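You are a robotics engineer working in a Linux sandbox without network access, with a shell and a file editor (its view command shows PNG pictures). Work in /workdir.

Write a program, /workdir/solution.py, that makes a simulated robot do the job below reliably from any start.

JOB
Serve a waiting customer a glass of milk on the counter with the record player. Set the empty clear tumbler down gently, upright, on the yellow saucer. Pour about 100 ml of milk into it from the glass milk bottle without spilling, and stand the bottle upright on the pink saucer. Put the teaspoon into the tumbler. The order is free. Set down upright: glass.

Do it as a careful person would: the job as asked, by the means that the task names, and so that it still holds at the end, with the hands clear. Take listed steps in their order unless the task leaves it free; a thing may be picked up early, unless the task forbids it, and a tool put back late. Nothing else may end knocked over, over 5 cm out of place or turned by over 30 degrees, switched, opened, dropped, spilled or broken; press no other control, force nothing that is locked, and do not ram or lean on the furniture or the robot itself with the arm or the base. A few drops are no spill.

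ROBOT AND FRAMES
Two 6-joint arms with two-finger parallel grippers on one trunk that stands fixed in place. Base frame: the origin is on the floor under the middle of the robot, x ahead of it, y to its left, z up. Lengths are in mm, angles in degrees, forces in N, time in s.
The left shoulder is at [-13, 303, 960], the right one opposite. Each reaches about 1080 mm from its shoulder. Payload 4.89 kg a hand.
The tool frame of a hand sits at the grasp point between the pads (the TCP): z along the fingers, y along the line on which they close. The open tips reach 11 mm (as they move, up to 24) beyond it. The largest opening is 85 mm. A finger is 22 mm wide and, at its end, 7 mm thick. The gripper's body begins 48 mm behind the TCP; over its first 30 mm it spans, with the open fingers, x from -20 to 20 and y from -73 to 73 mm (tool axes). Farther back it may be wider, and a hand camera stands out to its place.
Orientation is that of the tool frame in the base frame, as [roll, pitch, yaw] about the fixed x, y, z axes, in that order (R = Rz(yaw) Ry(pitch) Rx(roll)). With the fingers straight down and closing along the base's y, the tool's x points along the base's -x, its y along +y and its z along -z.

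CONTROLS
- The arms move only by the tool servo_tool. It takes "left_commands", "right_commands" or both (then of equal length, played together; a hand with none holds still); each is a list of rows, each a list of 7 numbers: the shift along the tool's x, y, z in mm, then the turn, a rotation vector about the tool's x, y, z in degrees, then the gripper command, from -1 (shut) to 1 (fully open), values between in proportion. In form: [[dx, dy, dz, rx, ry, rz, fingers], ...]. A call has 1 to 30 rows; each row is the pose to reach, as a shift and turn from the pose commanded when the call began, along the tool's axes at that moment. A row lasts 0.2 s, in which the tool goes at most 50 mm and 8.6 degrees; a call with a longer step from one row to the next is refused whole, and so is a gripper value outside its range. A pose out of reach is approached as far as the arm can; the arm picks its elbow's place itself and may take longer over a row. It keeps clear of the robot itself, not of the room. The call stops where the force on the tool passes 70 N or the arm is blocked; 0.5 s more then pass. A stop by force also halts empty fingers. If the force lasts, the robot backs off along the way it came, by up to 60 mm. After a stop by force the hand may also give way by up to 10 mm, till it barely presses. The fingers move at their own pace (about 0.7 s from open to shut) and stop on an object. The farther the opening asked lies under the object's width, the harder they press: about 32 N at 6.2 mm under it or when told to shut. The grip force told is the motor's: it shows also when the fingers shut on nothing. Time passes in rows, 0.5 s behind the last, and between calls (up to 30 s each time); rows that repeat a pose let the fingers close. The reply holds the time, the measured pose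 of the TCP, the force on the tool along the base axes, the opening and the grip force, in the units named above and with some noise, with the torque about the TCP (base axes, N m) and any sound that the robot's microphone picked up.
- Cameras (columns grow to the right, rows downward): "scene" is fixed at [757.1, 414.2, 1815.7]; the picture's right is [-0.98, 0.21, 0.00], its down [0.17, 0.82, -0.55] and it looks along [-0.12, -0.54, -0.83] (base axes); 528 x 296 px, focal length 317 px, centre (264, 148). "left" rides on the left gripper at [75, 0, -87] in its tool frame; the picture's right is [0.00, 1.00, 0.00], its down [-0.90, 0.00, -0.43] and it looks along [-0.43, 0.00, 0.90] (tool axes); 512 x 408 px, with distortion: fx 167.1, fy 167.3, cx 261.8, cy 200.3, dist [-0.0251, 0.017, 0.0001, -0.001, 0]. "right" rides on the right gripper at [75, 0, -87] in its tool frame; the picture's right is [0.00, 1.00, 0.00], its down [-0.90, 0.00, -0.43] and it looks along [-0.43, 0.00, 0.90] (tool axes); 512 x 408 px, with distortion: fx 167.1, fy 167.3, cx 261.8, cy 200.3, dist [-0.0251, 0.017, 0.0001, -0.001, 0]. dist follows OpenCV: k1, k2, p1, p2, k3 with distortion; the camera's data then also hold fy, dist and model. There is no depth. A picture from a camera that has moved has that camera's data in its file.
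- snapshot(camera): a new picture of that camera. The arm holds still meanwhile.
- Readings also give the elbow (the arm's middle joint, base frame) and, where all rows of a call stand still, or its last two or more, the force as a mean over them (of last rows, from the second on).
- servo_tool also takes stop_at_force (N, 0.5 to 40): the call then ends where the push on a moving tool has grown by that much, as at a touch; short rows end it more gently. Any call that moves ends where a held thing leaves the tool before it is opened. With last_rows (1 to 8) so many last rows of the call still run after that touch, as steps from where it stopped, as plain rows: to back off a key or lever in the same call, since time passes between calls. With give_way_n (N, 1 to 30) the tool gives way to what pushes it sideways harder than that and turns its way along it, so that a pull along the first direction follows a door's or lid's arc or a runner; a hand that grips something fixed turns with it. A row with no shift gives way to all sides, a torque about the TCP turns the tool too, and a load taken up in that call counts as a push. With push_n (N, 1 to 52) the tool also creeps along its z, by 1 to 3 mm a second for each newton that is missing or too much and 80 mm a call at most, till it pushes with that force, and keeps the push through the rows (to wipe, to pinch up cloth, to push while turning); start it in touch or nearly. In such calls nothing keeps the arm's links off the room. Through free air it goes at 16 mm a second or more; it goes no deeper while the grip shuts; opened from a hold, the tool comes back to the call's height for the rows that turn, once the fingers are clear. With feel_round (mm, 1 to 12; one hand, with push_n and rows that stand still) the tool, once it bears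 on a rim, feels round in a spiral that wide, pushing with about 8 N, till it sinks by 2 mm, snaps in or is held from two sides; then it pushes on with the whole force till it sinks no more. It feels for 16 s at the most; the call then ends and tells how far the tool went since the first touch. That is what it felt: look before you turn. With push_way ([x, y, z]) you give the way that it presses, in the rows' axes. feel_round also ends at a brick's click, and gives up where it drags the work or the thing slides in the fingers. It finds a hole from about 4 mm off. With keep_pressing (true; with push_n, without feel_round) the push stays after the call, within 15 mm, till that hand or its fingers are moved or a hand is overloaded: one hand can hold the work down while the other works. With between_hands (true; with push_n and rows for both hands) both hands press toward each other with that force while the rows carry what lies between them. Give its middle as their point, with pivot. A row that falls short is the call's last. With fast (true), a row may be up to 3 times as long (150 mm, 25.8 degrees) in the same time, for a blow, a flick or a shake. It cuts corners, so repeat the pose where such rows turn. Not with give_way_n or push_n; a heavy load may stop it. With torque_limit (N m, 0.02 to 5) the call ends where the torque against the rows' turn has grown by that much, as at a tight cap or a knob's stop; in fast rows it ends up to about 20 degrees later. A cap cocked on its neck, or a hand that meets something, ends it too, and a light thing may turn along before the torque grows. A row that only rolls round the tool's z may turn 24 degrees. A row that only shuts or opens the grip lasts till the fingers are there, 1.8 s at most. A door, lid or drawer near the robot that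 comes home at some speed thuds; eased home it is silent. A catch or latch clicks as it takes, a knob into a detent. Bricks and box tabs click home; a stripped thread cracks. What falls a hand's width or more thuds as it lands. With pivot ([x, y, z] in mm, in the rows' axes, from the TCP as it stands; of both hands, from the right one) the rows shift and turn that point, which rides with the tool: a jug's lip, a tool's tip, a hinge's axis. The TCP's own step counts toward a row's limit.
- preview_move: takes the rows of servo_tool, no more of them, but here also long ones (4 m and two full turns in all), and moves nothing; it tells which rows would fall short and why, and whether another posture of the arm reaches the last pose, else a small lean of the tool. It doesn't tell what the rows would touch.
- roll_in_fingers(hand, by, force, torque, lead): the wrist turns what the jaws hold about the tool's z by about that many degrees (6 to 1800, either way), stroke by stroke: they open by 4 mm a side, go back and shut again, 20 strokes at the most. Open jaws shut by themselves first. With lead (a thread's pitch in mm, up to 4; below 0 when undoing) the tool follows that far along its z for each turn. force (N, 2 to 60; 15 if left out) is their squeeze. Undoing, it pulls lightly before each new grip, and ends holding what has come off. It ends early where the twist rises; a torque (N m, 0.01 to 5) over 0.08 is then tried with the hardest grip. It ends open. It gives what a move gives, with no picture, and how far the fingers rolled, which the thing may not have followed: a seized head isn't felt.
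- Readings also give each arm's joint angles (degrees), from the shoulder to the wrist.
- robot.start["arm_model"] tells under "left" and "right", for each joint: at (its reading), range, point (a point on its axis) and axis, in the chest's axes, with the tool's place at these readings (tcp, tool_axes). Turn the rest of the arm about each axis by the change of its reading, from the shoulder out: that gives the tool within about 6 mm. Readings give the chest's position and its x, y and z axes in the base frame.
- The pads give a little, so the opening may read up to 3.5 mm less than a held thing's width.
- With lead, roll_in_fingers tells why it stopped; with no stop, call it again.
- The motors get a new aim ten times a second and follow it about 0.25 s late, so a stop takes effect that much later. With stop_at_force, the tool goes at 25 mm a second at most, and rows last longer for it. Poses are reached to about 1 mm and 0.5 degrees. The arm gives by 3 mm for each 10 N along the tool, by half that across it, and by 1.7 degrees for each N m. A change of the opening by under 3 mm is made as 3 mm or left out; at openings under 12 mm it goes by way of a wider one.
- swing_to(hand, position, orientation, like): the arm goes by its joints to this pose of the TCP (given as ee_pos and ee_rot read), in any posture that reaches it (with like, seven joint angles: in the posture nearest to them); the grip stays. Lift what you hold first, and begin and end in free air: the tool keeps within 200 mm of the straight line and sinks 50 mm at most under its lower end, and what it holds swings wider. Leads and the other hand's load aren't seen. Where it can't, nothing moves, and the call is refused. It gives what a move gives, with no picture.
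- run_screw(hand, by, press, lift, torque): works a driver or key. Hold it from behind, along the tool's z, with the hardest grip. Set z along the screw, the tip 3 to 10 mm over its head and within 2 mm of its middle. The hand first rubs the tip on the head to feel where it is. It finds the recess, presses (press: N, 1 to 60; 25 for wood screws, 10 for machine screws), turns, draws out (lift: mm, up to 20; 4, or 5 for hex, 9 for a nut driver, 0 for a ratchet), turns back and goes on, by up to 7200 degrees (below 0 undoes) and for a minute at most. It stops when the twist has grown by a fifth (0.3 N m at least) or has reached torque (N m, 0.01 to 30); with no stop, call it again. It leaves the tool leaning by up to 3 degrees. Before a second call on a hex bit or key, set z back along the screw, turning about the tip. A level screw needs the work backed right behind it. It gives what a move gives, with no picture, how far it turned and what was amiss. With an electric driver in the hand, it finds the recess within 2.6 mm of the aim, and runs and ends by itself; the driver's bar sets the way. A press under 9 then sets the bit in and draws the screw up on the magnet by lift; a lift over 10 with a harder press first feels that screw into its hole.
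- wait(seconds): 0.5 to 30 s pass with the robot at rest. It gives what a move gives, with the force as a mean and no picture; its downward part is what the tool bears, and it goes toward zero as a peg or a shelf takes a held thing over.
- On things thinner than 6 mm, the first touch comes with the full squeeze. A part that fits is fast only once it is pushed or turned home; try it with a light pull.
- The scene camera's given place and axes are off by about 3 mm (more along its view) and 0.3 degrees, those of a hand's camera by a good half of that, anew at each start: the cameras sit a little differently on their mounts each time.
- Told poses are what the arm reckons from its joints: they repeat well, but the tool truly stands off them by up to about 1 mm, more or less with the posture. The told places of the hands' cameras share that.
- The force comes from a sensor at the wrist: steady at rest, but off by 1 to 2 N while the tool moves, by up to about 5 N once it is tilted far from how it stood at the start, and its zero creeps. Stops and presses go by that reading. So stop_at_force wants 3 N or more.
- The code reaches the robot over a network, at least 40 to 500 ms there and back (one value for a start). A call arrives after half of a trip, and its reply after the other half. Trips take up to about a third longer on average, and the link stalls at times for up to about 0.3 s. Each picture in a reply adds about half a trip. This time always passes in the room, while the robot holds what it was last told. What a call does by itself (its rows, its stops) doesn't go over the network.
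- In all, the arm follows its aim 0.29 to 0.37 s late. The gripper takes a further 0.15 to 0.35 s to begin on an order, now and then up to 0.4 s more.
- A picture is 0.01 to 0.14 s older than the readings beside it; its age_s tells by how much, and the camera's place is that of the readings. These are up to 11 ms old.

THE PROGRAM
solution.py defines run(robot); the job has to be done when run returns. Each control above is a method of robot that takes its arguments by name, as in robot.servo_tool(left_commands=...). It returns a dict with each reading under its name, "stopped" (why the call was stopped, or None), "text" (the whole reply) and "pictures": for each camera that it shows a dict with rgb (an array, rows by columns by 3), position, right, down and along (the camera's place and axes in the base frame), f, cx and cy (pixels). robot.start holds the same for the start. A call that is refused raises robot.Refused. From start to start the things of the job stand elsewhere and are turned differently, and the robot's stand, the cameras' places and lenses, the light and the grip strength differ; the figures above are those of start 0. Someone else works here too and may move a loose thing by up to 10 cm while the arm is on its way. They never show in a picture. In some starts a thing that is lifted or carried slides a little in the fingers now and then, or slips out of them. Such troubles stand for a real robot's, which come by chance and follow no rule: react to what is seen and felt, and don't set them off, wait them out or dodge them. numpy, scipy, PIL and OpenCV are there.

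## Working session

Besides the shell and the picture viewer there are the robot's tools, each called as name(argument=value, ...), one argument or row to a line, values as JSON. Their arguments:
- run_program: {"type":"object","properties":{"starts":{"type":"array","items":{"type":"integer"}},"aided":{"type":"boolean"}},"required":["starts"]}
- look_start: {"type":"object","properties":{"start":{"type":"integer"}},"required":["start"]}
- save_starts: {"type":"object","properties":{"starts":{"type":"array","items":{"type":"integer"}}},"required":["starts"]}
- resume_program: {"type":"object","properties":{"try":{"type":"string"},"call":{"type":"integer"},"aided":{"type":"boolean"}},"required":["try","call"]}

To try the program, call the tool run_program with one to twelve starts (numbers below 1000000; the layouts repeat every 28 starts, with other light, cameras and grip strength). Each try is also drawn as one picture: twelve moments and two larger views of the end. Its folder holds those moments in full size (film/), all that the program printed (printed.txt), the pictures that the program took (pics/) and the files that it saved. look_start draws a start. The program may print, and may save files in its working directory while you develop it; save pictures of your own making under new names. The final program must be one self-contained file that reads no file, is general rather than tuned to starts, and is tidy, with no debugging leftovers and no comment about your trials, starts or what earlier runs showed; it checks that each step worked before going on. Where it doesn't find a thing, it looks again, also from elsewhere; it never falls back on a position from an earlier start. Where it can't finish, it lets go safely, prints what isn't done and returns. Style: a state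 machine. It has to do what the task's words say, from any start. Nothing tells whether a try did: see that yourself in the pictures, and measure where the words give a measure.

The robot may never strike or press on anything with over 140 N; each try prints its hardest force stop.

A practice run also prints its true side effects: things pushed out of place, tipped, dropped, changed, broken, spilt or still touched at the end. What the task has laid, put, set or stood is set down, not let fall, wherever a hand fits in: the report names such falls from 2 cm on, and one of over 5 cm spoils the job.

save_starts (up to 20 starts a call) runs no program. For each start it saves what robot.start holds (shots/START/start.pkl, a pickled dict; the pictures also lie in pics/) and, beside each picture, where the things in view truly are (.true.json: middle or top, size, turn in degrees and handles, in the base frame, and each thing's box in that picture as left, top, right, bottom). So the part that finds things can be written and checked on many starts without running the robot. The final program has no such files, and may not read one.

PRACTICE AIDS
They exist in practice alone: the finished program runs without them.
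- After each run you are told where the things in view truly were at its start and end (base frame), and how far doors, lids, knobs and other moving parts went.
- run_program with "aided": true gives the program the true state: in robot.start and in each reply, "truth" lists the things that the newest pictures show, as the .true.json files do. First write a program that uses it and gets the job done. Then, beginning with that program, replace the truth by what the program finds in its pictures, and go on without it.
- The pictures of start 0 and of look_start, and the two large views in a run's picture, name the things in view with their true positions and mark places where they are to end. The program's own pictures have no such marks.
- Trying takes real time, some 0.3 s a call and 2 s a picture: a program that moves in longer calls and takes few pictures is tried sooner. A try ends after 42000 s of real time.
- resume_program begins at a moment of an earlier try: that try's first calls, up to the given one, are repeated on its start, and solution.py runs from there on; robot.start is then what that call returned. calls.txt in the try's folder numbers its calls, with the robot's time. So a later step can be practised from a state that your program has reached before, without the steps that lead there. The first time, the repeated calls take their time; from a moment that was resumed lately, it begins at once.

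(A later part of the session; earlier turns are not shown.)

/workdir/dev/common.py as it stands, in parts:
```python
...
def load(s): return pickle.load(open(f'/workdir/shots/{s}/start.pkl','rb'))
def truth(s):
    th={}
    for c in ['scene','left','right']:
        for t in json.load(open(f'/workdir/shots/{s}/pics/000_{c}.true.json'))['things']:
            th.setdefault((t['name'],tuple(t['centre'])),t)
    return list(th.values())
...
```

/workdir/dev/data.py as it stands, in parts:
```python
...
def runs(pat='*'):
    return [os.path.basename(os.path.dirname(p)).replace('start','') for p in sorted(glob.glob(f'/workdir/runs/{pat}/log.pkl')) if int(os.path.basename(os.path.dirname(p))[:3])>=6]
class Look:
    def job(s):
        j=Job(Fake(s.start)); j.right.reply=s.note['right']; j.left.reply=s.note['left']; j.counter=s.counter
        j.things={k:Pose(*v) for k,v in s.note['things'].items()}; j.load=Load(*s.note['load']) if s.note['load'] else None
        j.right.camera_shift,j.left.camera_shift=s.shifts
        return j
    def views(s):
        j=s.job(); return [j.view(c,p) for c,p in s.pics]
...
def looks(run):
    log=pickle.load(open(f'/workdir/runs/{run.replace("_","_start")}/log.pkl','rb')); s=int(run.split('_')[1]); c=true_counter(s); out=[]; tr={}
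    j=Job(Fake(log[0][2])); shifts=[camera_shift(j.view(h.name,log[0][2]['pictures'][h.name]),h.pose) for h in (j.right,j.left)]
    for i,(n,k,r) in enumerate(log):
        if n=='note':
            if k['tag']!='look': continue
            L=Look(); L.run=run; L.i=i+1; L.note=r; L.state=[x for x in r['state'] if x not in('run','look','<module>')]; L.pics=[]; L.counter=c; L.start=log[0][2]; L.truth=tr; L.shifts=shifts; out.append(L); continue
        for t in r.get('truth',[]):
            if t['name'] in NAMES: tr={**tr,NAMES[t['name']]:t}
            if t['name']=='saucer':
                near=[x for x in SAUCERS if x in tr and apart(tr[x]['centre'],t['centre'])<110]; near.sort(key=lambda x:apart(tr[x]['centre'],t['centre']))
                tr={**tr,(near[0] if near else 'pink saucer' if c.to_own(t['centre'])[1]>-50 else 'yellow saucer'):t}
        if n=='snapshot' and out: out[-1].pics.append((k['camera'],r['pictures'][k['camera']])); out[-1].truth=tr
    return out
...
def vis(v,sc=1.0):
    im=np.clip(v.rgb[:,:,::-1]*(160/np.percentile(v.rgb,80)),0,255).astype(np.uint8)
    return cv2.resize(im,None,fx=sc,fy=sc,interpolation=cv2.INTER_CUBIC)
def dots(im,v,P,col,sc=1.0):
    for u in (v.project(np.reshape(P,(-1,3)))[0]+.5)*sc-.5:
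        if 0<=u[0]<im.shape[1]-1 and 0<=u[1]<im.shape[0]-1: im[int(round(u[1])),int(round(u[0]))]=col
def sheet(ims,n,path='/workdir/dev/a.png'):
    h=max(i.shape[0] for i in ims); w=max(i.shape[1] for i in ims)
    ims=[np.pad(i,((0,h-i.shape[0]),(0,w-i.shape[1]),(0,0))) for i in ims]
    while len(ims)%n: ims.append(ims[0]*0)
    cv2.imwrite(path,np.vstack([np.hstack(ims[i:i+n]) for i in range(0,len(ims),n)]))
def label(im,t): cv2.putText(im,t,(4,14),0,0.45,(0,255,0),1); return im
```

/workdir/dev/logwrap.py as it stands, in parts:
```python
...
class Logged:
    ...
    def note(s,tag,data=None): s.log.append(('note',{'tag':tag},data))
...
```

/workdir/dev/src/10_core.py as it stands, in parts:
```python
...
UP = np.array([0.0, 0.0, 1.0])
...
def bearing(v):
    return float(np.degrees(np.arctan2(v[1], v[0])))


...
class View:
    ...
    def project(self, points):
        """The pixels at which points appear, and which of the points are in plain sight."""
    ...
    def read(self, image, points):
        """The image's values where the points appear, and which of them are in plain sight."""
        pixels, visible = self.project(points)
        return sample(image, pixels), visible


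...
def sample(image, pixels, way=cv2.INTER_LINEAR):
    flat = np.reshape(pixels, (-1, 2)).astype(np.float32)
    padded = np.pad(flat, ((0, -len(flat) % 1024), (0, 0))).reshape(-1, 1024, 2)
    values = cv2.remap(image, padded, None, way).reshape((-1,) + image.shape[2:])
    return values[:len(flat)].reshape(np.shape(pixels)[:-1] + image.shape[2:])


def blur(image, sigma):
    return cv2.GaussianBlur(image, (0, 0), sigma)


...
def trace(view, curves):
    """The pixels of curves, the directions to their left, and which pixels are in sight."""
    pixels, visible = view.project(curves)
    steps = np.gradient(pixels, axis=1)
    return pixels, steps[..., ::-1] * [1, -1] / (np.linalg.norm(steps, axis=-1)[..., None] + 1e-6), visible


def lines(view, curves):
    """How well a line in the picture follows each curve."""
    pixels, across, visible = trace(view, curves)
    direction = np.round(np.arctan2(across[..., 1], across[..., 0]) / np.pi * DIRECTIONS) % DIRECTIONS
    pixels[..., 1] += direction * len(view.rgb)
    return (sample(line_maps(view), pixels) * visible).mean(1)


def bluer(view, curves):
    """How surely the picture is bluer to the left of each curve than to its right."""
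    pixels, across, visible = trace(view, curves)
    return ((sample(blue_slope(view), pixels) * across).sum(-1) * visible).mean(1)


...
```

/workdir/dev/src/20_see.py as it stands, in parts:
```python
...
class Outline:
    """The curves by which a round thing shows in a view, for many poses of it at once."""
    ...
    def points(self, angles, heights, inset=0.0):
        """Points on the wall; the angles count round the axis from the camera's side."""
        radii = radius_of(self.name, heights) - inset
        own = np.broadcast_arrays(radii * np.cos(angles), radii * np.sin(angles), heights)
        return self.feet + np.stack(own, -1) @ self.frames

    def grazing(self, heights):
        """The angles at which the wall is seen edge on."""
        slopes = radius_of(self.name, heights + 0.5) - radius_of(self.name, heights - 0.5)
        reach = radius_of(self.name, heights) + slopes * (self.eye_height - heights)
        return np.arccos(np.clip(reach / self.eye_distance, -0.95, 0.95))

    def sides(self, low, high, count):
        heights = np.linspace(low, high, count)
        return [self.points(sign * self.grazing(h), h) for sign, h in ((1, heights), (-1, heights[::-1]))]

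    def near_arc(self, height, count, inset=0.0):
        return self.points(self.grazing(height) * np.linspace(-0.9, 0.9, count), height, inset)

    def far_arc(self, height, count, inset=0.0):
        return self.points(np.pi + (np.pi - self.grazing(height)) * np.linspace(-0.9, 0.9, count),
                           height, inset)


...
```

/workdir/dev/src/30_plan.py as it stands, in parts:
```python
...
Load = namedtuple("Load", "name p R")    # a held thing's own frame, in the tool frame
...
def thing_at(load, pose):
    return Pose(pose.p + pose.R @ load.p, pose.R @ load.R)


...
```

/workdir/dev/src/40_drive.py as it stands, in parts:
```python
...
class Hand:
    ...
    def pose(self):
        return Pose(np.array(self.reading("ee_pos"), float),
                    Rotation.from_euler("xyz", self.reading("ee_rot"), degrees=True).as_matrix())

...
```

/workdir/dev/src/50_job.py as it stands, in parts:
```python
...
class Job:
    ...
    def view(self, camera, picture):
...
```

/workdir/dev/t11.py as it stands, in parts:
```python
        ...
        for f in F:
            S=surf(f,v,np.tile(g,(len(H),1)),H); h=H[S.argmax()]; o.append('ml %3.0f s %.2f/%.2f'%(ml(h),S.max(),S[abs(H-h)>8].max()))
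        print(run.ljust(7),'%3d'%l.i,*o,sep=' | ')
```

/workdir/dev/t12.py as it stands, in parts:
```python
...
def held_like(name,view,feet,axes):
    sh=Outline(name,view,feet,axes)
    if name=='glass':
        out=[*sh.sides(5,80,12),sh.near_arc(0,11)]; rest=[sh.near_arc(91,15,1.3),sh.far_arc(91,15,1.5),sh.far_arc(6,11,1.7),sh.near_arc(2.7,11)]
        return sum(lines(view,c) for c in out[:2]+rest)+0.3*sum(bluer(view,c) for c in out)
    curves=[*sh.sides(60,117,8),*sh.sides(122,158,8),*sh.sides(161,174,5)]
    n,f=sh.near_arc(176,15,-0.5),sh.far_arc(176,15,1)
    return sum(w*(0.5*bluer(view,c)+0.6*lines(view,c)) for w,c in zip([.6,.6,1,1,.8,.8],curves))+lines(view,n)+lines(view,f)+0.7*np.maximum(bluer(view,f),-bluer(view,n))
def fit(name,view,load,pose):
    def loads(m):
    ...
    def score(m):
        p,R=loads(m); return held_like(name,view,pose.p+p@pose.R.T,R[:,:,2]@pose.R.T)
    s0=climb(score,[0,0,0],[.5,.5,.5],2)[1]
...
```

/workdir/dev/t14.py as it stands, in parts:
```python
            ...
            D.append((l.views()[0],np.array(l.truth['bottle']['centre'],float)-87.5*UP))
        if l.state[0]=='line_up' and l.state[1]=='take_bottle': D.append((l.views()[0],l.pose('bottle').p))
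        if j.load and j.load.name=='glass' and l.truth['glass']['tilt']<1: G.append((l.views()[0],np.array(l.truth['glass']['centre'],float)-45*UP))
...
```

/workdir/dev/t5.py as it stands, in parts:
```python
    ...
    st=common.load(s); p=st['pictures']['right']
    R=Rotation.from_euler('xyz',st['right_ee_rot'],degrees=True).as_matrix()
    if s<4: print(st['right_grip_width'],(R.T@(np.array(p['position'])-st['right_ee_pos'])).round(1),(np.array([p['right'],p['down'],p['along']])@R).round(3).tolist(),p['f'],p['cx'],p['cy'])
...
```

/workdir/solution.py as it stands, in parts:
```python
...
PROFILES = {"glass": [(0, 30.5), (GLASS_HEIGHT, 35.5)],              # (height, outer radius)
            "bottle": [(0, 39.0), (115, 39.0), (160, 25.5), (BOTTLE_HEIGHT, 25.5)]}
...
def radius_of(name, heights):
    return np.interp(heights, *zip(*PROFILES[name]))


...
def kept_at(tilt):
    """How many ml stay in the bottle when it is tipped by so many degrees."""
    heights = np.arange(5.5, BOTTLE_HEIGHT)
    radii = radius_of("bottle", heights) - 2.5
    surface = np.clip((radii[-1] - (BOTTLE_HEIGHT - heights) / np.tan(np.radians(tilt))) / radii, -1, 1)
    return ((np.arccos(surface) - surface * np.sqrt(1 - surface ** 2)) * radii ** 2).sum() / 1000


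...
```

```bash
cd /workdir/dev; export OMP_NUM_THREADS=1 OPENBLAS_NUM_THREADS=1; cat > t15.py <<'E'
from data import *
np.set_printoptions(precision=0,suppress=True,linewidth=220)
D=[]
for run in runs()[1:]:
    for l in looks(run):
        j=l.job()
        if j.load and j.load.name=='bottle' and l.state[0] in('grasp_and_lift','pour','put_on') and l.truth['bottle']['tilt']<1.5:
            c=np.array(l.truth['bottle']['centre'],float); P=j.right.pose; q=P.R.T@(c-P.p); q[1]=0
            D.append((l.views()[0],P.p+P.R@q-87.5*UP))
print(len(D))
@per_view
def light_slope(view):
    slope=np.dstack(np.gradient(np.log(blur(view.rgb[...,2],0.9)+12))[::-1]); size=np.linalg.norm(slope,axis=-1)
    return slope/(size+0.004+blur(size,2.5))[...,None]
def lighter(view,curves):
    px,ac,vi=trace(view,curves); return ((sample(light_slope(view),px)*ac).sum(-1)*vi).mean(1)
rs=np.arange(-6,4.1,.5); print(rs*10)
for lo,hi in((45,70),(95,117),(123,140),(140,157),(162,174)):
    for f in(lines,bluer,lighter):
        S=[]
        for r in rs:
            old=PROFILES['bottle']; PROFILES['bottle']=[(a,b+r) for a,b in old]
            S.append([np.mean([f(v,c)[0] for c in Outline('bottle',v,p[None],UP).sides(lo,hi,8)]) for v,p in D]); PROFILES['bottle']=old
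        print(lo,hi,f.__name__.ljust(7),np.mean(S,1)*100,'sd',round(np.std(S,1).mean()*100))
E
python3 t15.py
```

```text
37
[-60. -55. -50. -45. -40. -35. -30. -25. -20. -15. -10.  -5.   0.   5.  10.  15.  20.  25.  30.  35.  40.]
45 70 lines   [ 1.  1.  2.  2.  2.  4.  4.  5.  5.  5.  4.  4.  3.  2.  2.  1. -0. -1. -1. -0. -0.] sd 3
45 70 bluer   [25. 28. 31. 33. 32. 28. 21. 13.  8.  5.  4.  2.  2.  4.  6.  5.  3.  1.  0.  0.  0.] sd 9
45 70 lighter [-3. -2.  2.  2.  1.  0.  2.  7. 14. 18. 16.  9.  1. -1.  0.  1.  1.  1.  1.  0.  0.] sd 8
95 117 lines   [ 3.  5.  6.  7.  6.  4.  5.  5.  2. -2. -0.  5.  8.  8.  6.  0. -3. -3. -2. -1. -0.] sd 3
95 117 bluer   [  3.  -5. -15. -23. -25. -18.  -4.   3.  -1.  -8. -10.  -5.   4.   8.   5.  -2.  -5.  -6.  -7.  -6.  -5.] sd 10
95 117 lighter [11. 16. 24. 29. 29. 30. 29. 22.  5. -8. -4. 11. 25. 26. 17.  5. -0. -2. -3. -3. -2.] sd 9
123 140 lines   [ 1.  2.  3.  4.  5.  5.  3.  2.  4.  6.  9. 12. 13. 12.  8.  0. -8. -9. -7. -4. -2.] sd 4
123 140 bluer   [15. 22. 25. 26. 25. 23. 18.  6. -7. -9.  2. 15. 18. 18. 21. 25. 19. 10.  4.  1.  0.] sd 12
123 140 lighter [  8.   7.   1.  -9. -14. -10.  -0.   6.  12.  22.  32.  29.   8. -11. -11.   2.   9.  10.   8.   5.   5.] sd 15
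140 157 lines   [ 3.  3.  3.  4.  5.  6.  5.  2. -0.  0.  5. 10. 13. 10.  4. -3. -8. -7. -6. -4. -4.] sd 4
140 157 bluer   [ 1.  6. 11. 17. 22. 25. 29. 26. 15.  6. 11. 24. 28. 26. 25. 18.  9.  1. -3. -4. -4.] sd 13
140 157 lighter [ 7.  5.  5.  5.  5.  8. 16. 18. 12.  8. 17. 26. 16.  4.  4.  7.  6.  4.  2.  2.  2.] sd 15
162 174 lines   [ 3.  3.  2.  2.  5.  9.  9.  6.  1. -2.  1.  7. 11.  9.  2. -2. -3. -3. -3. -3. -3.] sd 4
162 174 bluer   [ 1.  3.  3.  4.  6. 11. 18. 22. 23. 24. 25. 28. 31. 26. 18. 13.  9.  3. -1. -2. -1.] sd 15
162 174 lighter [15. 10.  3.  3. 10. 20. 27. 24. 17. 11. 11. 23. 31. 23. 14. 10.  6.  3.  3.  3.  2.] sd 16
```

```bash
cd /workdir/dev; export OMP_NUM_THREADS=1 OPENBLAS_NUM_THREADS=1; python3 - <<'E'
s=open('src/20_see.py').read()
s=s.replace('''    def sides(self, low, high, count):
        heights = np.linspace(low, high, count)
        return [self.points(sign * self.grazing(h), h) for sign, h in ((1, heights), (-1, heights[::-1]))]''','''    def sides(self, low, high, count, inset=0.0):
        heights = np.linspace(low, high, count)
        return [self.points(sign * self.grazing(h), h, inset) for sign, h in ((1, heights), (-1, heights[::-1]))]''')
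open('src/20_see.py','w').write(s)
s=open('t12.py').read()
a=s.index("    if name=='glass'"); b=s.index('def fit')
s=s[:a]+'''    if name=='glass':
        curves=[*sh.sides(5,80,12),sh.near_arc(91,15,1.3),sh.far_arc(91,15,1.5),sh.far_arc(6,11,1.7),sh.near_arc(2.7,11)]
        return sum(lines(view,c) for c in curves)+0.15*bluer(view,sh.near_arc(0,11))
    outer=[*sh.sides(95,117,6),*sh.sides(122,158,12),*sh.sides(161,174,6)]; inner=[*sh.sides(122,158,12,3.5),*sh.sides(161,174,6,3.3)]
    n,f=sh.near_arc(176,15,0.5),sh.far_arc(176.3,15,1)
    return (sum(w*lines(view,c) for w,c in zip([.6,.6,1.2,1.2,1,1,.3,.3,.5,.5,1,1],outer+inner+[n,f]))+0.1*sum(bluer(view,c) for c in outer[2:])+0.4*np.maximum(bluer(view,f),-bluer(view,n)))
'''+s[b:]
s=s.replace("R[:,:,2]@pose.R.T)","R[:,:,2]@pose.R.T)-0.06*np.log1p((m[:,1]/2.5)**2)-0.04*np.log1p((m[:,2]/3)**2)-0.015*np.log1p((m[:,0]/3)**2)")
open('t12.py','w').write(s)
E
python3 t12.py 007_0 007_1 007_2 008_14 008_2 > o1.txt & python3 t12.py 008_20 008_22 008_3 008_4 008_5 008_8 > o2.txt; wait; cat o1.txt o2.txt | sort -k4,4 -s
```

```text
008_14   54 tip      bottle m [2.3 0.4 0.2] err [-0.2  0.2  0.6] tilt 53.8/54 s 1.19 s0 1.18  0.7s
008_14  109 tip      bottle m [ 1.3 -1.1 -0.5] err [ 0.7 -0.1 -1.7] tilt 76.2/76 s 1.07 s0 1.07  0.7s
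008_2    54 tip      bottle m [ 1.4 -2.6 -0.2] err [-0.2  0.5 -1.4] tilt 53.9/54 s 1.27 s0 1.00  0.7s
008_2   117 tip      bottle m [ 2.  -3.8  0.1] err [ 0.  -0.2 -2.1] tilt 79.1/79 s 1.03 s0 0.67  0.6s
008_20   54 tip      bottle m [ 0.7 -0.2 -0.9] err [-0.  -0.2 -1.9] tilt 53.4/53 s 1.38 s0 1.37  0.7s
008_20  109 tip      bottle m [ 0.6  0.  -1. ] err [-0.2 -0.8 -1.4] tilt 76.4/76 s 1.38 s0 1.37  0.7s
008_22   59 tip      bottle m [47.1 -8.2  0.4] err [ -2.7  -6.1 -12.6] tilt 53.2/42 s 0.35 s0 0.31  0.6s
008_3    54 tip      bottle m [-0.5 -0.2  0.6] err [-0.1 -0.3 -0.2] tilt 53.8/54 s 1.62 s0 1.62  0.7s
008_3   117 tip      bottle m [-0.8  0.   1. ] err [0.7 0.5 0.3] tilt 78.9/79 s 1.23 s0 1.23  0.7s
008_4    54 tip      bottle m [ 0.2 -1.   0. ] err [-1.1  0.5 -1.8] tilt 54.0/54 s 1.95 s0 1.94  0.7s
008_4   109 tip      bottle m [ 1.3 -1.2 -0.9] err [-0.2 -0.2 -1.5] tilt 76.3/76 s 1.47 s0 1.47  0.6s
007_0    49 pour     bottle m [-0.8 -0.5 -0.1] err [ 0.8 -0.3 -0.4] tilt 0.3/0 s 1.56 s0 1.56  0.7s
007_0   116 pour     bottle m [-0.5 -1.  -0.4] err [ 0.3  0.2 -1. ] tilt 0.6/0 s 1.40 s0 1.40  0.6s
007_0   133 pour     bottle m [-0.4 -0.6 -0.2] err [ 0.5 -0.1 -0.3] tilt 0.2/0 s 1.34 s0 1.33  0.6s
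007_1    53 pour     bottle m [-0.2  2.  -0.8] err [0.6 0.1 1.6] tilt 0.7/0 s 1.44 s0 1.43  0.7s
007_1   108 pour     bottle m [ 1.5 -0.5 -1.9] err [-0.5 -0.2 -0.7] tilt 1.8/0 s 1.48 s0 1.48  0.6s
007_1   125 pour     bottle m [ 1.5 -0.2 -1.3] err [-0.7 -0.3 -0.9] tilt 1.1/1 s 1.51 s0 1.52  0.7s
007_2    49 pour     bottle m [10.3 -2.6  3. ] err [-0.3 -0.  -0.9] tilt 3.1/4 s 1.19 s0 0.46  0.6s
007_2   112 pour     bottle m [ 9.8 -4.   3. ] err [-0.2 -0.7 -1.7] tilt 2.9/3 s 1.06 s0 0.36  0.6s
007_2   129 pour     bottle m [10.3 -2.6  3.9] err [-0.5 -0.2 -0.1] tilt 4.0/4 s 1.00 s0 0.50  0.7s
008_14   51 pour     bottle m [ 1.8  0.5 -0.2] err [ 0.7 -0.2  0.8] tilt 0.1/0 s 1.16 s0 1.16  0.7s
008_14  106 pour     bottle m [2.  0.6 1.2] err [0.3 0.1 0.6] tilt 1.3/0 s 0.85 s0 0.71  0.6s
008_14  125 pour     bottle m [ 1.7 -0.2 -0.2] err [ 0.5  0.1 -0.8] tilt 0.1/0 s 1.02 s0 1.02  0.6s
008_2    51 pour     bottle m [-0.8 -2.2 -1.4] err [ 0.3  0.1 -2.8] tilt 1.2/0 s 1.10 s0 1.09  0.7s
008_2   114 pour     bottle m [ 2.3 -3.2  1.2] err [ 0.4 -0.2 -1.2] tilt 1.1/0 s 1.09 s0 0.88  0.6s
008_2   133 pour     bottle m [ 1.8 -3.6 -0.8] err [ 1.   0.1 -1.7] tilt 0.8/1 s 1.18 s0 1.11  0.6s
008_20   51 pour     bottle m [0.8 2.4 1. ] err [-0.3 -0.8  1.4] tilt 1.1/0 s 1.23 s0 1.21  0.6s
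008_20  106 pour     bottle m [1.  0.8 0.5] err [-0.7 -0.6  0.2] tilt 0.7/0 s 1.15 s0 1.15  0.6s
008_20  125 pour     bottle m [1.1 1.9 0.8] err [-0.5 -0.3  1.1] tilt 0.8/0 s 1.08 s0 1.05  0.6s
008_22   56 pour     bottle m [0.7 1.6 1.5] err [-0.7  0.1  1.9] tilt 1.7/0 s 1.33 s0 1.33  0.7s
008_3    51 pour     bottle m [-0.8 -0.6  0.3] err [ 0.4 -0.2 -0.1] tilt 0.5/1 s 1.49 s0 1.48  0.7s
008_3   114 pour     bottle m [-0.5 -0.9  0. ] err [ 0.1 -0.6 -0.7] tilt 0.2/0 s 1.28 s0 1.28  0.7s
008_3   133 pour     bottle m [-0.7 -0.2  0.4] err [ 0.2  0.3 -0.2] tilt 0.4/0 s 1.44 s0 1.43  0.7s
008_4    51 pour     bottle m [-0.4 -0.2 -0.8] err [-0.2  0.2 -0.5] tilt 0.7/0 s 1.66 s0 1.65  0.7s
008_4   106 pour     bottle m [ 0.9  0.  -1.2] err [ 0.4  0.2 -0.2] tilt 1.3/0 s 1.29 s0 1.29  0.7s
008_4   125 pour     bottle m [ 1.1  0.1 -0.6] err [0.7 0.1 0.5] tilt 0.5/1 s 1.27 s0 1.27  0.7s
007_0   136 put_on   bottle m [-0.8  0.1 -0.6] err [0.7 0.3 0.7] tilt 0.7/0 s 1.28 s0 1.28  0.7s
007_1   128 put_on   bottle m [ 1.   0.5 -2.3] err [-0.7 -1.1  0.9] tilt 2.5/0 s 1.13 s0 1.11  0.7s
007_2   132 put_on   bottle m [20.8  9.5  8.8] err [ 0.6 -0.2 15.3] tilt 8.9/5 s 0.83 s0 0.18  0.7s
008_14  128 put_on   bottle m [2.2 1.4 0.6] err [-0.2 -0.1  0.7] tilt 0.4/0 s 0.93 s0 0.92  0.7s
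008_2   136 put_on   bottle m [ 2.2 -0.1  1.8] err [ 0.8 -0.6  1.8] tilt 1.7/0 s 1.14 s0 1.04  0.6s
008_2   141 put_on   bottle m [ 2.3 -2.2  1.5] err [-0.3 -0.3  0. ] tilt 1.4/0 s 1.00 s0 0.72  0.7s
008_20  128 put_on   bottle m [ 0.7 -0.6 -1.9] err [-1.3 -1.2 -2.4] tilt 2.2/0 s 1.02 s0 1.02  0.7s
008_3   136 put_on   bottle m [-0.7 -0.8  0.2] err [ 0.2 -0.7 -0.6] tilt 0.4/1 s 1.53 s0 1.52  0.6s
008_4   128 put_on   bottle m [ 1.   0.5 -0.4] err [ 0.   0.9 -0.1] tilt 0.4/0 s 1.14 s0 1.14  0.6s
007_1    31 put_on   glass  m [27.2 -1.2  0.4] err [-0.8  2.5  3.7] tilt 0.3/2 s 0.53 s0 0.18  0.4s
008_14   29 put_on   glass  m [14.  1. -1.] err [ 0.7 -0.   0. ] tilt 1.0/0 s 0.71 s0 0.25  0.4s
008_22   34 put_on   glass  m [-0.8 -1.2  3.6] err [-1.4 -0.3  1.3] tilt 3.8/4 s 0.78 s0 0.72  0.4s
008_14   48 grasp_an bottle m [ 0.  -0.4 -0.5] err [ 0.2 -0.2 -1. ] tilt 0.5/0 s 0.99 s0 0.98  0.6s
008_2    48 grasp_an bottle m [0.2 0.4 1.1] err [0.3 0.  0.4] tilt 1.0/0 s 1.69 s0 1.64  0.7s
008_20   48 grasp_an bottle m [ 0.2  0.  -1.1] err [-0.6 -1.  -0.6] tilt 1.1/0 s 1.24 s0 1.23  0.7s
008_22   53 grasp_an bottle m [-0.2  0.1 -0.8] err [ 0.3 -0.6 -0.3] tilt 0.8/0 s 1.36 s0 1.35  0.6s
008_3    48 grasp_an bottle m [-0.6 -0.4  0.1] err [ 0.3 -0.1 -0.3] tilt 0.1/0 s 1.78 s0 1.77  0.7s
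008_4    48 grasp_an bottle m [-0.1 -0.5 -0.5] err [ 0.2  0.8 -1.1] tilt 0.5/0 s 1.76 s0 1.75  0.7s
008_5    48 grasp_an bottle m [2.4 5.9 1.1] err [ 0.  -0.2  7.2] tilt 1.1/0 s 1.01 s0 0.84  0.6s
008_14   26 grasp_an glass  m [14.2  1.8 -1.2] err [ 0.2  0.2 -0. ] tilt 1.1/1 s 0.61 s0 0.38  0.4s
```

```bash
cd /workdir/dev; export OMP_NUM_THREADS=1 OPENBLAS_NUM_THREADS=1; cat > t16.py <<'E'
from data import *
np.set_printoptions(precision=1,suppress=True,linewidth=200)
@per_view
def milk_slope(view):
    m=np.log(blur(cv2.medianBlur(view.rgb,5),0.8)+12)@np.float32([-.5,0,1]); slope=np.dstack(np.gradient(m)[::-1]); size=np.linalg.norm(slope,axis=-1)
    return slope/(size+0.004+blur(size,2.5))[...,None]
def surf(f,name,view,feet,levels,inset):
    sh=Outline(name,view,feet,UP); px,ac,vi=trace(view,sh.points(np.linspace(-3.05,3.05,32),levels[:,None],inset))
    return ((sample(f(view),px)*ac).sum(-1)*vi).sum(1)/np.maximum(vi.sum(1),20)
def vol(name,h,floor,wall): return np.pi*(h-floor)*(radius_of(name,(h+floor)/2)-wall)**2/1000
for run in runs()[1:]:
    log=pickle.load(open(f'/workdir/runs/{run.replace("_","_start")}/log.pkl','rb')); prev=None
    for l in looks(run):
        if not(l.state[:2] in(['line_up','take_bottle'],['grasp_and_lift','take_bottle']) or l.state[0]=='pour'): continue
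        v=l.views()[0]; g=np.array(l.truth['bottle']['centre'])-87.5*UP; H=np.arange(8,116,0.5); o=[]
        for f in(blue_slope,milk_slope):
            S=surf(f,'bottle',v,np.tile(g,(len(H),1)),H,2.8); h=H[S.argmax()]; o.append('ml %3.0f s %.2f/%.2f'%(vol('bottle',h,5,2.5),S.max(),S[abs(H-h)>10].max()))
        if l.state[0]=='pour':
            H=np.arange(8,66,0.5); gl=l.pose('glass').p; S=sum(surf(f,'glass',v,np.tile(gl,(len(H),1)),H,1.5) for f in(blue_slope,milk_slope))/2; o.append('glass %.0f %.2f'%(vol('glass',H[S.argmax()],6,2),S.max()))
            if prev:
                ld=Load(*l.note['load']); T=max(np.degrees(np.arccos((Rotation.from_euler('xyz',r['right_ee_rot'],degrees=True).as_matrix()@ld.R)[2,2])) for n,k,r in log[prev:l.i] if n=='wait'); o.append('tilt %.1f kept %.0f'%(T,kept_at(T)))
            prev=l.i
        print(run.ljust(7),'%3d'%l.i,l.state[0][:7].ljust(7),*o,sep=' | ')
E
python3 t16.py
```

```text
007_0   |  43 | line_up | ml 258 s 0.54/0.21 | ml 256 s 0.52/0.24
007_0   |  49 | pour    | ml 256 s 0.44/0.14 | ml 254 s 0.26/0.18 | glass 15 0.10
007_0   | 116 | pour    | ml 197 s 0.43/0.19 | ml 199 s 0.25/0.21 | glass 67 0.52 | tilt 83.6 kept 169
007_0   | 133 | pour    | ml 152 s 0.44/0.16 | ml 152 s 0.33/0.19 | glass 116 0.51 | tilt 86.1 kept 124
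007_1   |  47 | line_up | ml 327 s 0.27/0.16 | ml 323 s 0.53/0.21
007_1   |  53 | pour    | ml 323 s 0.55/0.09 | ml 320 s 0.51/0.23 | glass 156 0.26
007_1   | 108 | pour    | ml 276 s 0.42/0.10 | ml 276 s 0.33/0.22 | glass 48 0.51 | tilt 79.1 kept 250
007_1   | 125 | pour    | ml 223 s 0.43/0.12 | ml 223 s 0.28/0.21 | glass 95 0.41 | tilt 81.3 kept 209
007_2   |  43 | line_up | ml 276 s 0.44/0.23 | ml 276 s 0.50/0.30
007_2   |  49 | pour    | ml 281 s 0.46/0.13 | ml 283 s 0.39/0.14 | glass 167 0.13
007_2   | 112 | pour    | ml 223 s 0.42/0.17 | ml 214 s 0.37/0.15 | glass 57 0.56 | tilt 82.1 kept 195
007_2   | 129 | pour    | ml 183 s 0.39/0.13 | ml 172 s 0.41/0.20 | glass 98 0.55 | tilt 84.5 kept 152
008_14  |  43 | line_up | ml 300 s 0.34/0.20 | ml 303 s 0.53/0.25
008_14  |  48 | grasp_a | ml 300 s 0.30/0.17 | ml 300 s 0.40/0.21
008_14  |  51 | pour    | ml 300 s 0.45/0.12 | ml 300 s 0.32/0.23 | glass 172 0.19
008_14  | 106 | pour    | ml 269 s 0.44/0.13 | ml 272 s 0.32/0.21 | glass 37 0.56 | tilt 79.5 kept 244
008_14  | 125 | pour    | ml 223 s 0.38/0.16 | ml 228 s 0.29/0.25 | glass 80 0.53 | tilt 81.7 kept 203
008_2   |  43 | line_up | ml 281 s 0.46/0.22 | ml 276 s 0.52/0.28
008_2   |  48 | grasp_a | ml 281 s 0.28/0.13 | ml 276 s 0.26/0.25
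008_2   |  51 | pour    | ml 274 s 0.46/0.17 | ml 269 s 0.35/0.20 | glass 177 0.19
008_2   | 114 | pour    | ml 230 s 0.44/0.17 | ml 221 s 0.33/0.22 | glass 55 0.56 | tilt 82.1 kept 195
008_2   | 133 | pour    | ml 183 s 0.44/0.13 | ml 183 s 0.42/0.21 | glass 101 0.54 | tilt 84.3 kept 156
008_20  |  43 | line_up | ml 314 s 0.48/0.19 | ml 294 s 0.29/0.25
008_20  |  48 | grasp_a | ml 307 s 0.42/0.14 | ml 163 s 0.26/0.24
008_20  |  51 | pour    | ml 311 s 0.55/0.11 | ml 309 s 0.46/0.21 | glass 177 0.06
008_20  | 106 | pour    | ml 267 s 0.48/0.13 | ml 265 s 0.30/0.20 | glass 48 0.29 | tilt 79.7 kept 239
008_20  | 125 | pour    | ml 230 s 0.45/0.22 | ml 230 s 0.38/0.21 | glass 79 0.20 | tilt 81.5 kept 207
008_22  |  48 | line_up | ml 314 s 0.42/0.20 | ml 316 s 0.54/0.26
008_22  |  53 | grasp_a | ml 311 s 0.32/0.22 | ml 316 s 0.48/0.25
008_22  |  56 | pour    | ml 311 s 0.42/0.12 | ml 316 s 0.49/0.22 | glass 174 0.23
008_3   |  43 | line_up | ml 265 s 0.24/0.20 | ml 263 s 0.52/0.23
008_3   |  48 | grasp_a | ml 371 s 0.16/0.13 | ml 265 s 0.22/0.18
008_3   |  51 | pour    | ml 265 s 0.46/0.12 | ml 265 s 0.39/0.21 | glass 124 0.14
008_3   | 114 | pour    | ml 225 s 0.39/0.16 | ml 219 s 0.35/0.21 | glass 48 0.55 | tilt 82.1 kept 195
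008_3   | 133 | pour    | ml 177 s 0.47/0.18 | ml 172 s 0.40/0.21 | glass 95 0.56 | tilt 84.5 kept 152
008_4   |  43 | line_up | ml 307 s 0.24/0.16 | ml 307 s 0.49/0.26
008_4   |  48 | grasp_a | ml 289 s 0.15/0.14 | ml 300 s 0.37/0.24
008_4   |  51 | pour    | ml 303 s 0.28/0.11 | ml 303 s 0.45/0.20 | glass 143 0.21
008_4   | 106 | pour    | ml 272 s 0.38/0.08 | ml 272 s 0.47/0.19 | glass 36 0.49 | tilt 79.2 kept 250
008_4   | 125 | pour    | ml 234 s 0.41/0.14 | ml 230 s 0.38/0.20 | glass 77 0.53 | tilt 81.7 kept 203
008_5   |  43 | line_up | ml 287 s 0.27/0.23 | ml 292 s 0.42/0.32
008_5   |  48 | grasp_a | ml 391 s 0.17/0.15 | ml 395 s 0.22/0.18
```

```bash
cd /workdir/dev; export OMP_NUM_THREADS=1 OPENBLAS_NUM_THREADS=1; cat > t17.py <<'E'
from data import *
np.set_printoptions(precision=1,suppress=True,linewidth=200)
ims=[]
for run in ['007_0','008_14','008_2','008_20','008_3']:
    ls=[l for l in looks(run) if l.state[0]=='place_spoon']
    l=ls[-1]; t=l.truth['spoon']; g=l.pose('glass').p; j=l.job()
    print(run,np.array(t['centre'])-g,{k:v for k,v in t.items() if k not in('name','centre','box')},bearing(j.right.pose.R[:,2]))
    v=l.views()[0]; u=v.project(g+70*UP)[0]
    ims.append(label(cv2.resize(cv2.getRectSubPix(vis(v),(150,200),tuple(map(float,u))),None,fx=2.5,fy=2.5,interpolation=cv2.INTER_CUBIC),run))
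for run in ['007_0','008_14','008_2','008_20','008_3']:
    ls=[l for l in looks(run) if l.state[0]=='place_spoon']
    l=ls[0]; v=l.views()[0]; j=l.job(); th=thing_at(j.load,j.right.pose); a=np.linspace(0,6.28,40)
    im=vis(v,2); dots(im,v,th.p+np.c_[0*a,14*np.sin(a),22.5-22.5*np.cos(a)]@th.R.T,(0,0,255),2); print(j.load.p,j.load.R[:,2])
    ims.append(im[:500,340:715].copy())
sheet(ims,5)
E
python3 t17.py
```

```text
007_0 [11. 10. 67.] {'size': [140.0, 29.0, 14.0], 'yaw': -140.0, 'tilt': 128, 'foot_top_z': [912.0, 1032.0], 'handles': [[652.0, -28.0, 987.0]]} 23.280338988570517
008_14 [17.  2. 70.] {'size': [140.0, 29.0, 14.0], 'yaw': -136.0, 'tilt': 80, 'foot_top_z': [907.0, 1043.0], 'handles': [[664.0, -41.0, 992.0]]} 22.580543638521952
008_2 [11. 10. 66.] {'size': [140.0, 29.0, 14.0], 'yaw': -150.0, 'tilt': 128, 'foot_top_z': [911.0, 1031.0], 'handles': [[715.0, -72.0, 987.0]]} 17.693446212353855
008_20 [12. -4. 67.] {'size': [140.0, 29.0, 14.0], 'yaw': 162.0, 'tilt': 57, 'foot_top_z': [909.0, 1035.0], 'handles': [[724.0, -399.0, 988.0]]} -17.29364963374342
008_3 [13.  5. 67.] {'size': [140.0, 29.0, 14.0], 'yaw': -159.0, 'tilt': 58, 'foot_top_z': [908.0, 1036.0], 'handles': [[667.0, -74.0, 988.0]]} 19.655080468971942
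[123.2  -0.9  20.4] [-1.  0. -0.]
[114.   -0.6  18.5] [-1.  0.  0.]
[113.7  -0.3  18.1] [-1.  0. -0.]
[114.1   0.4  18.7] [-1. -0. -0.]
[114.2  -0.9  18.4] [-1.  0.  0.]
```

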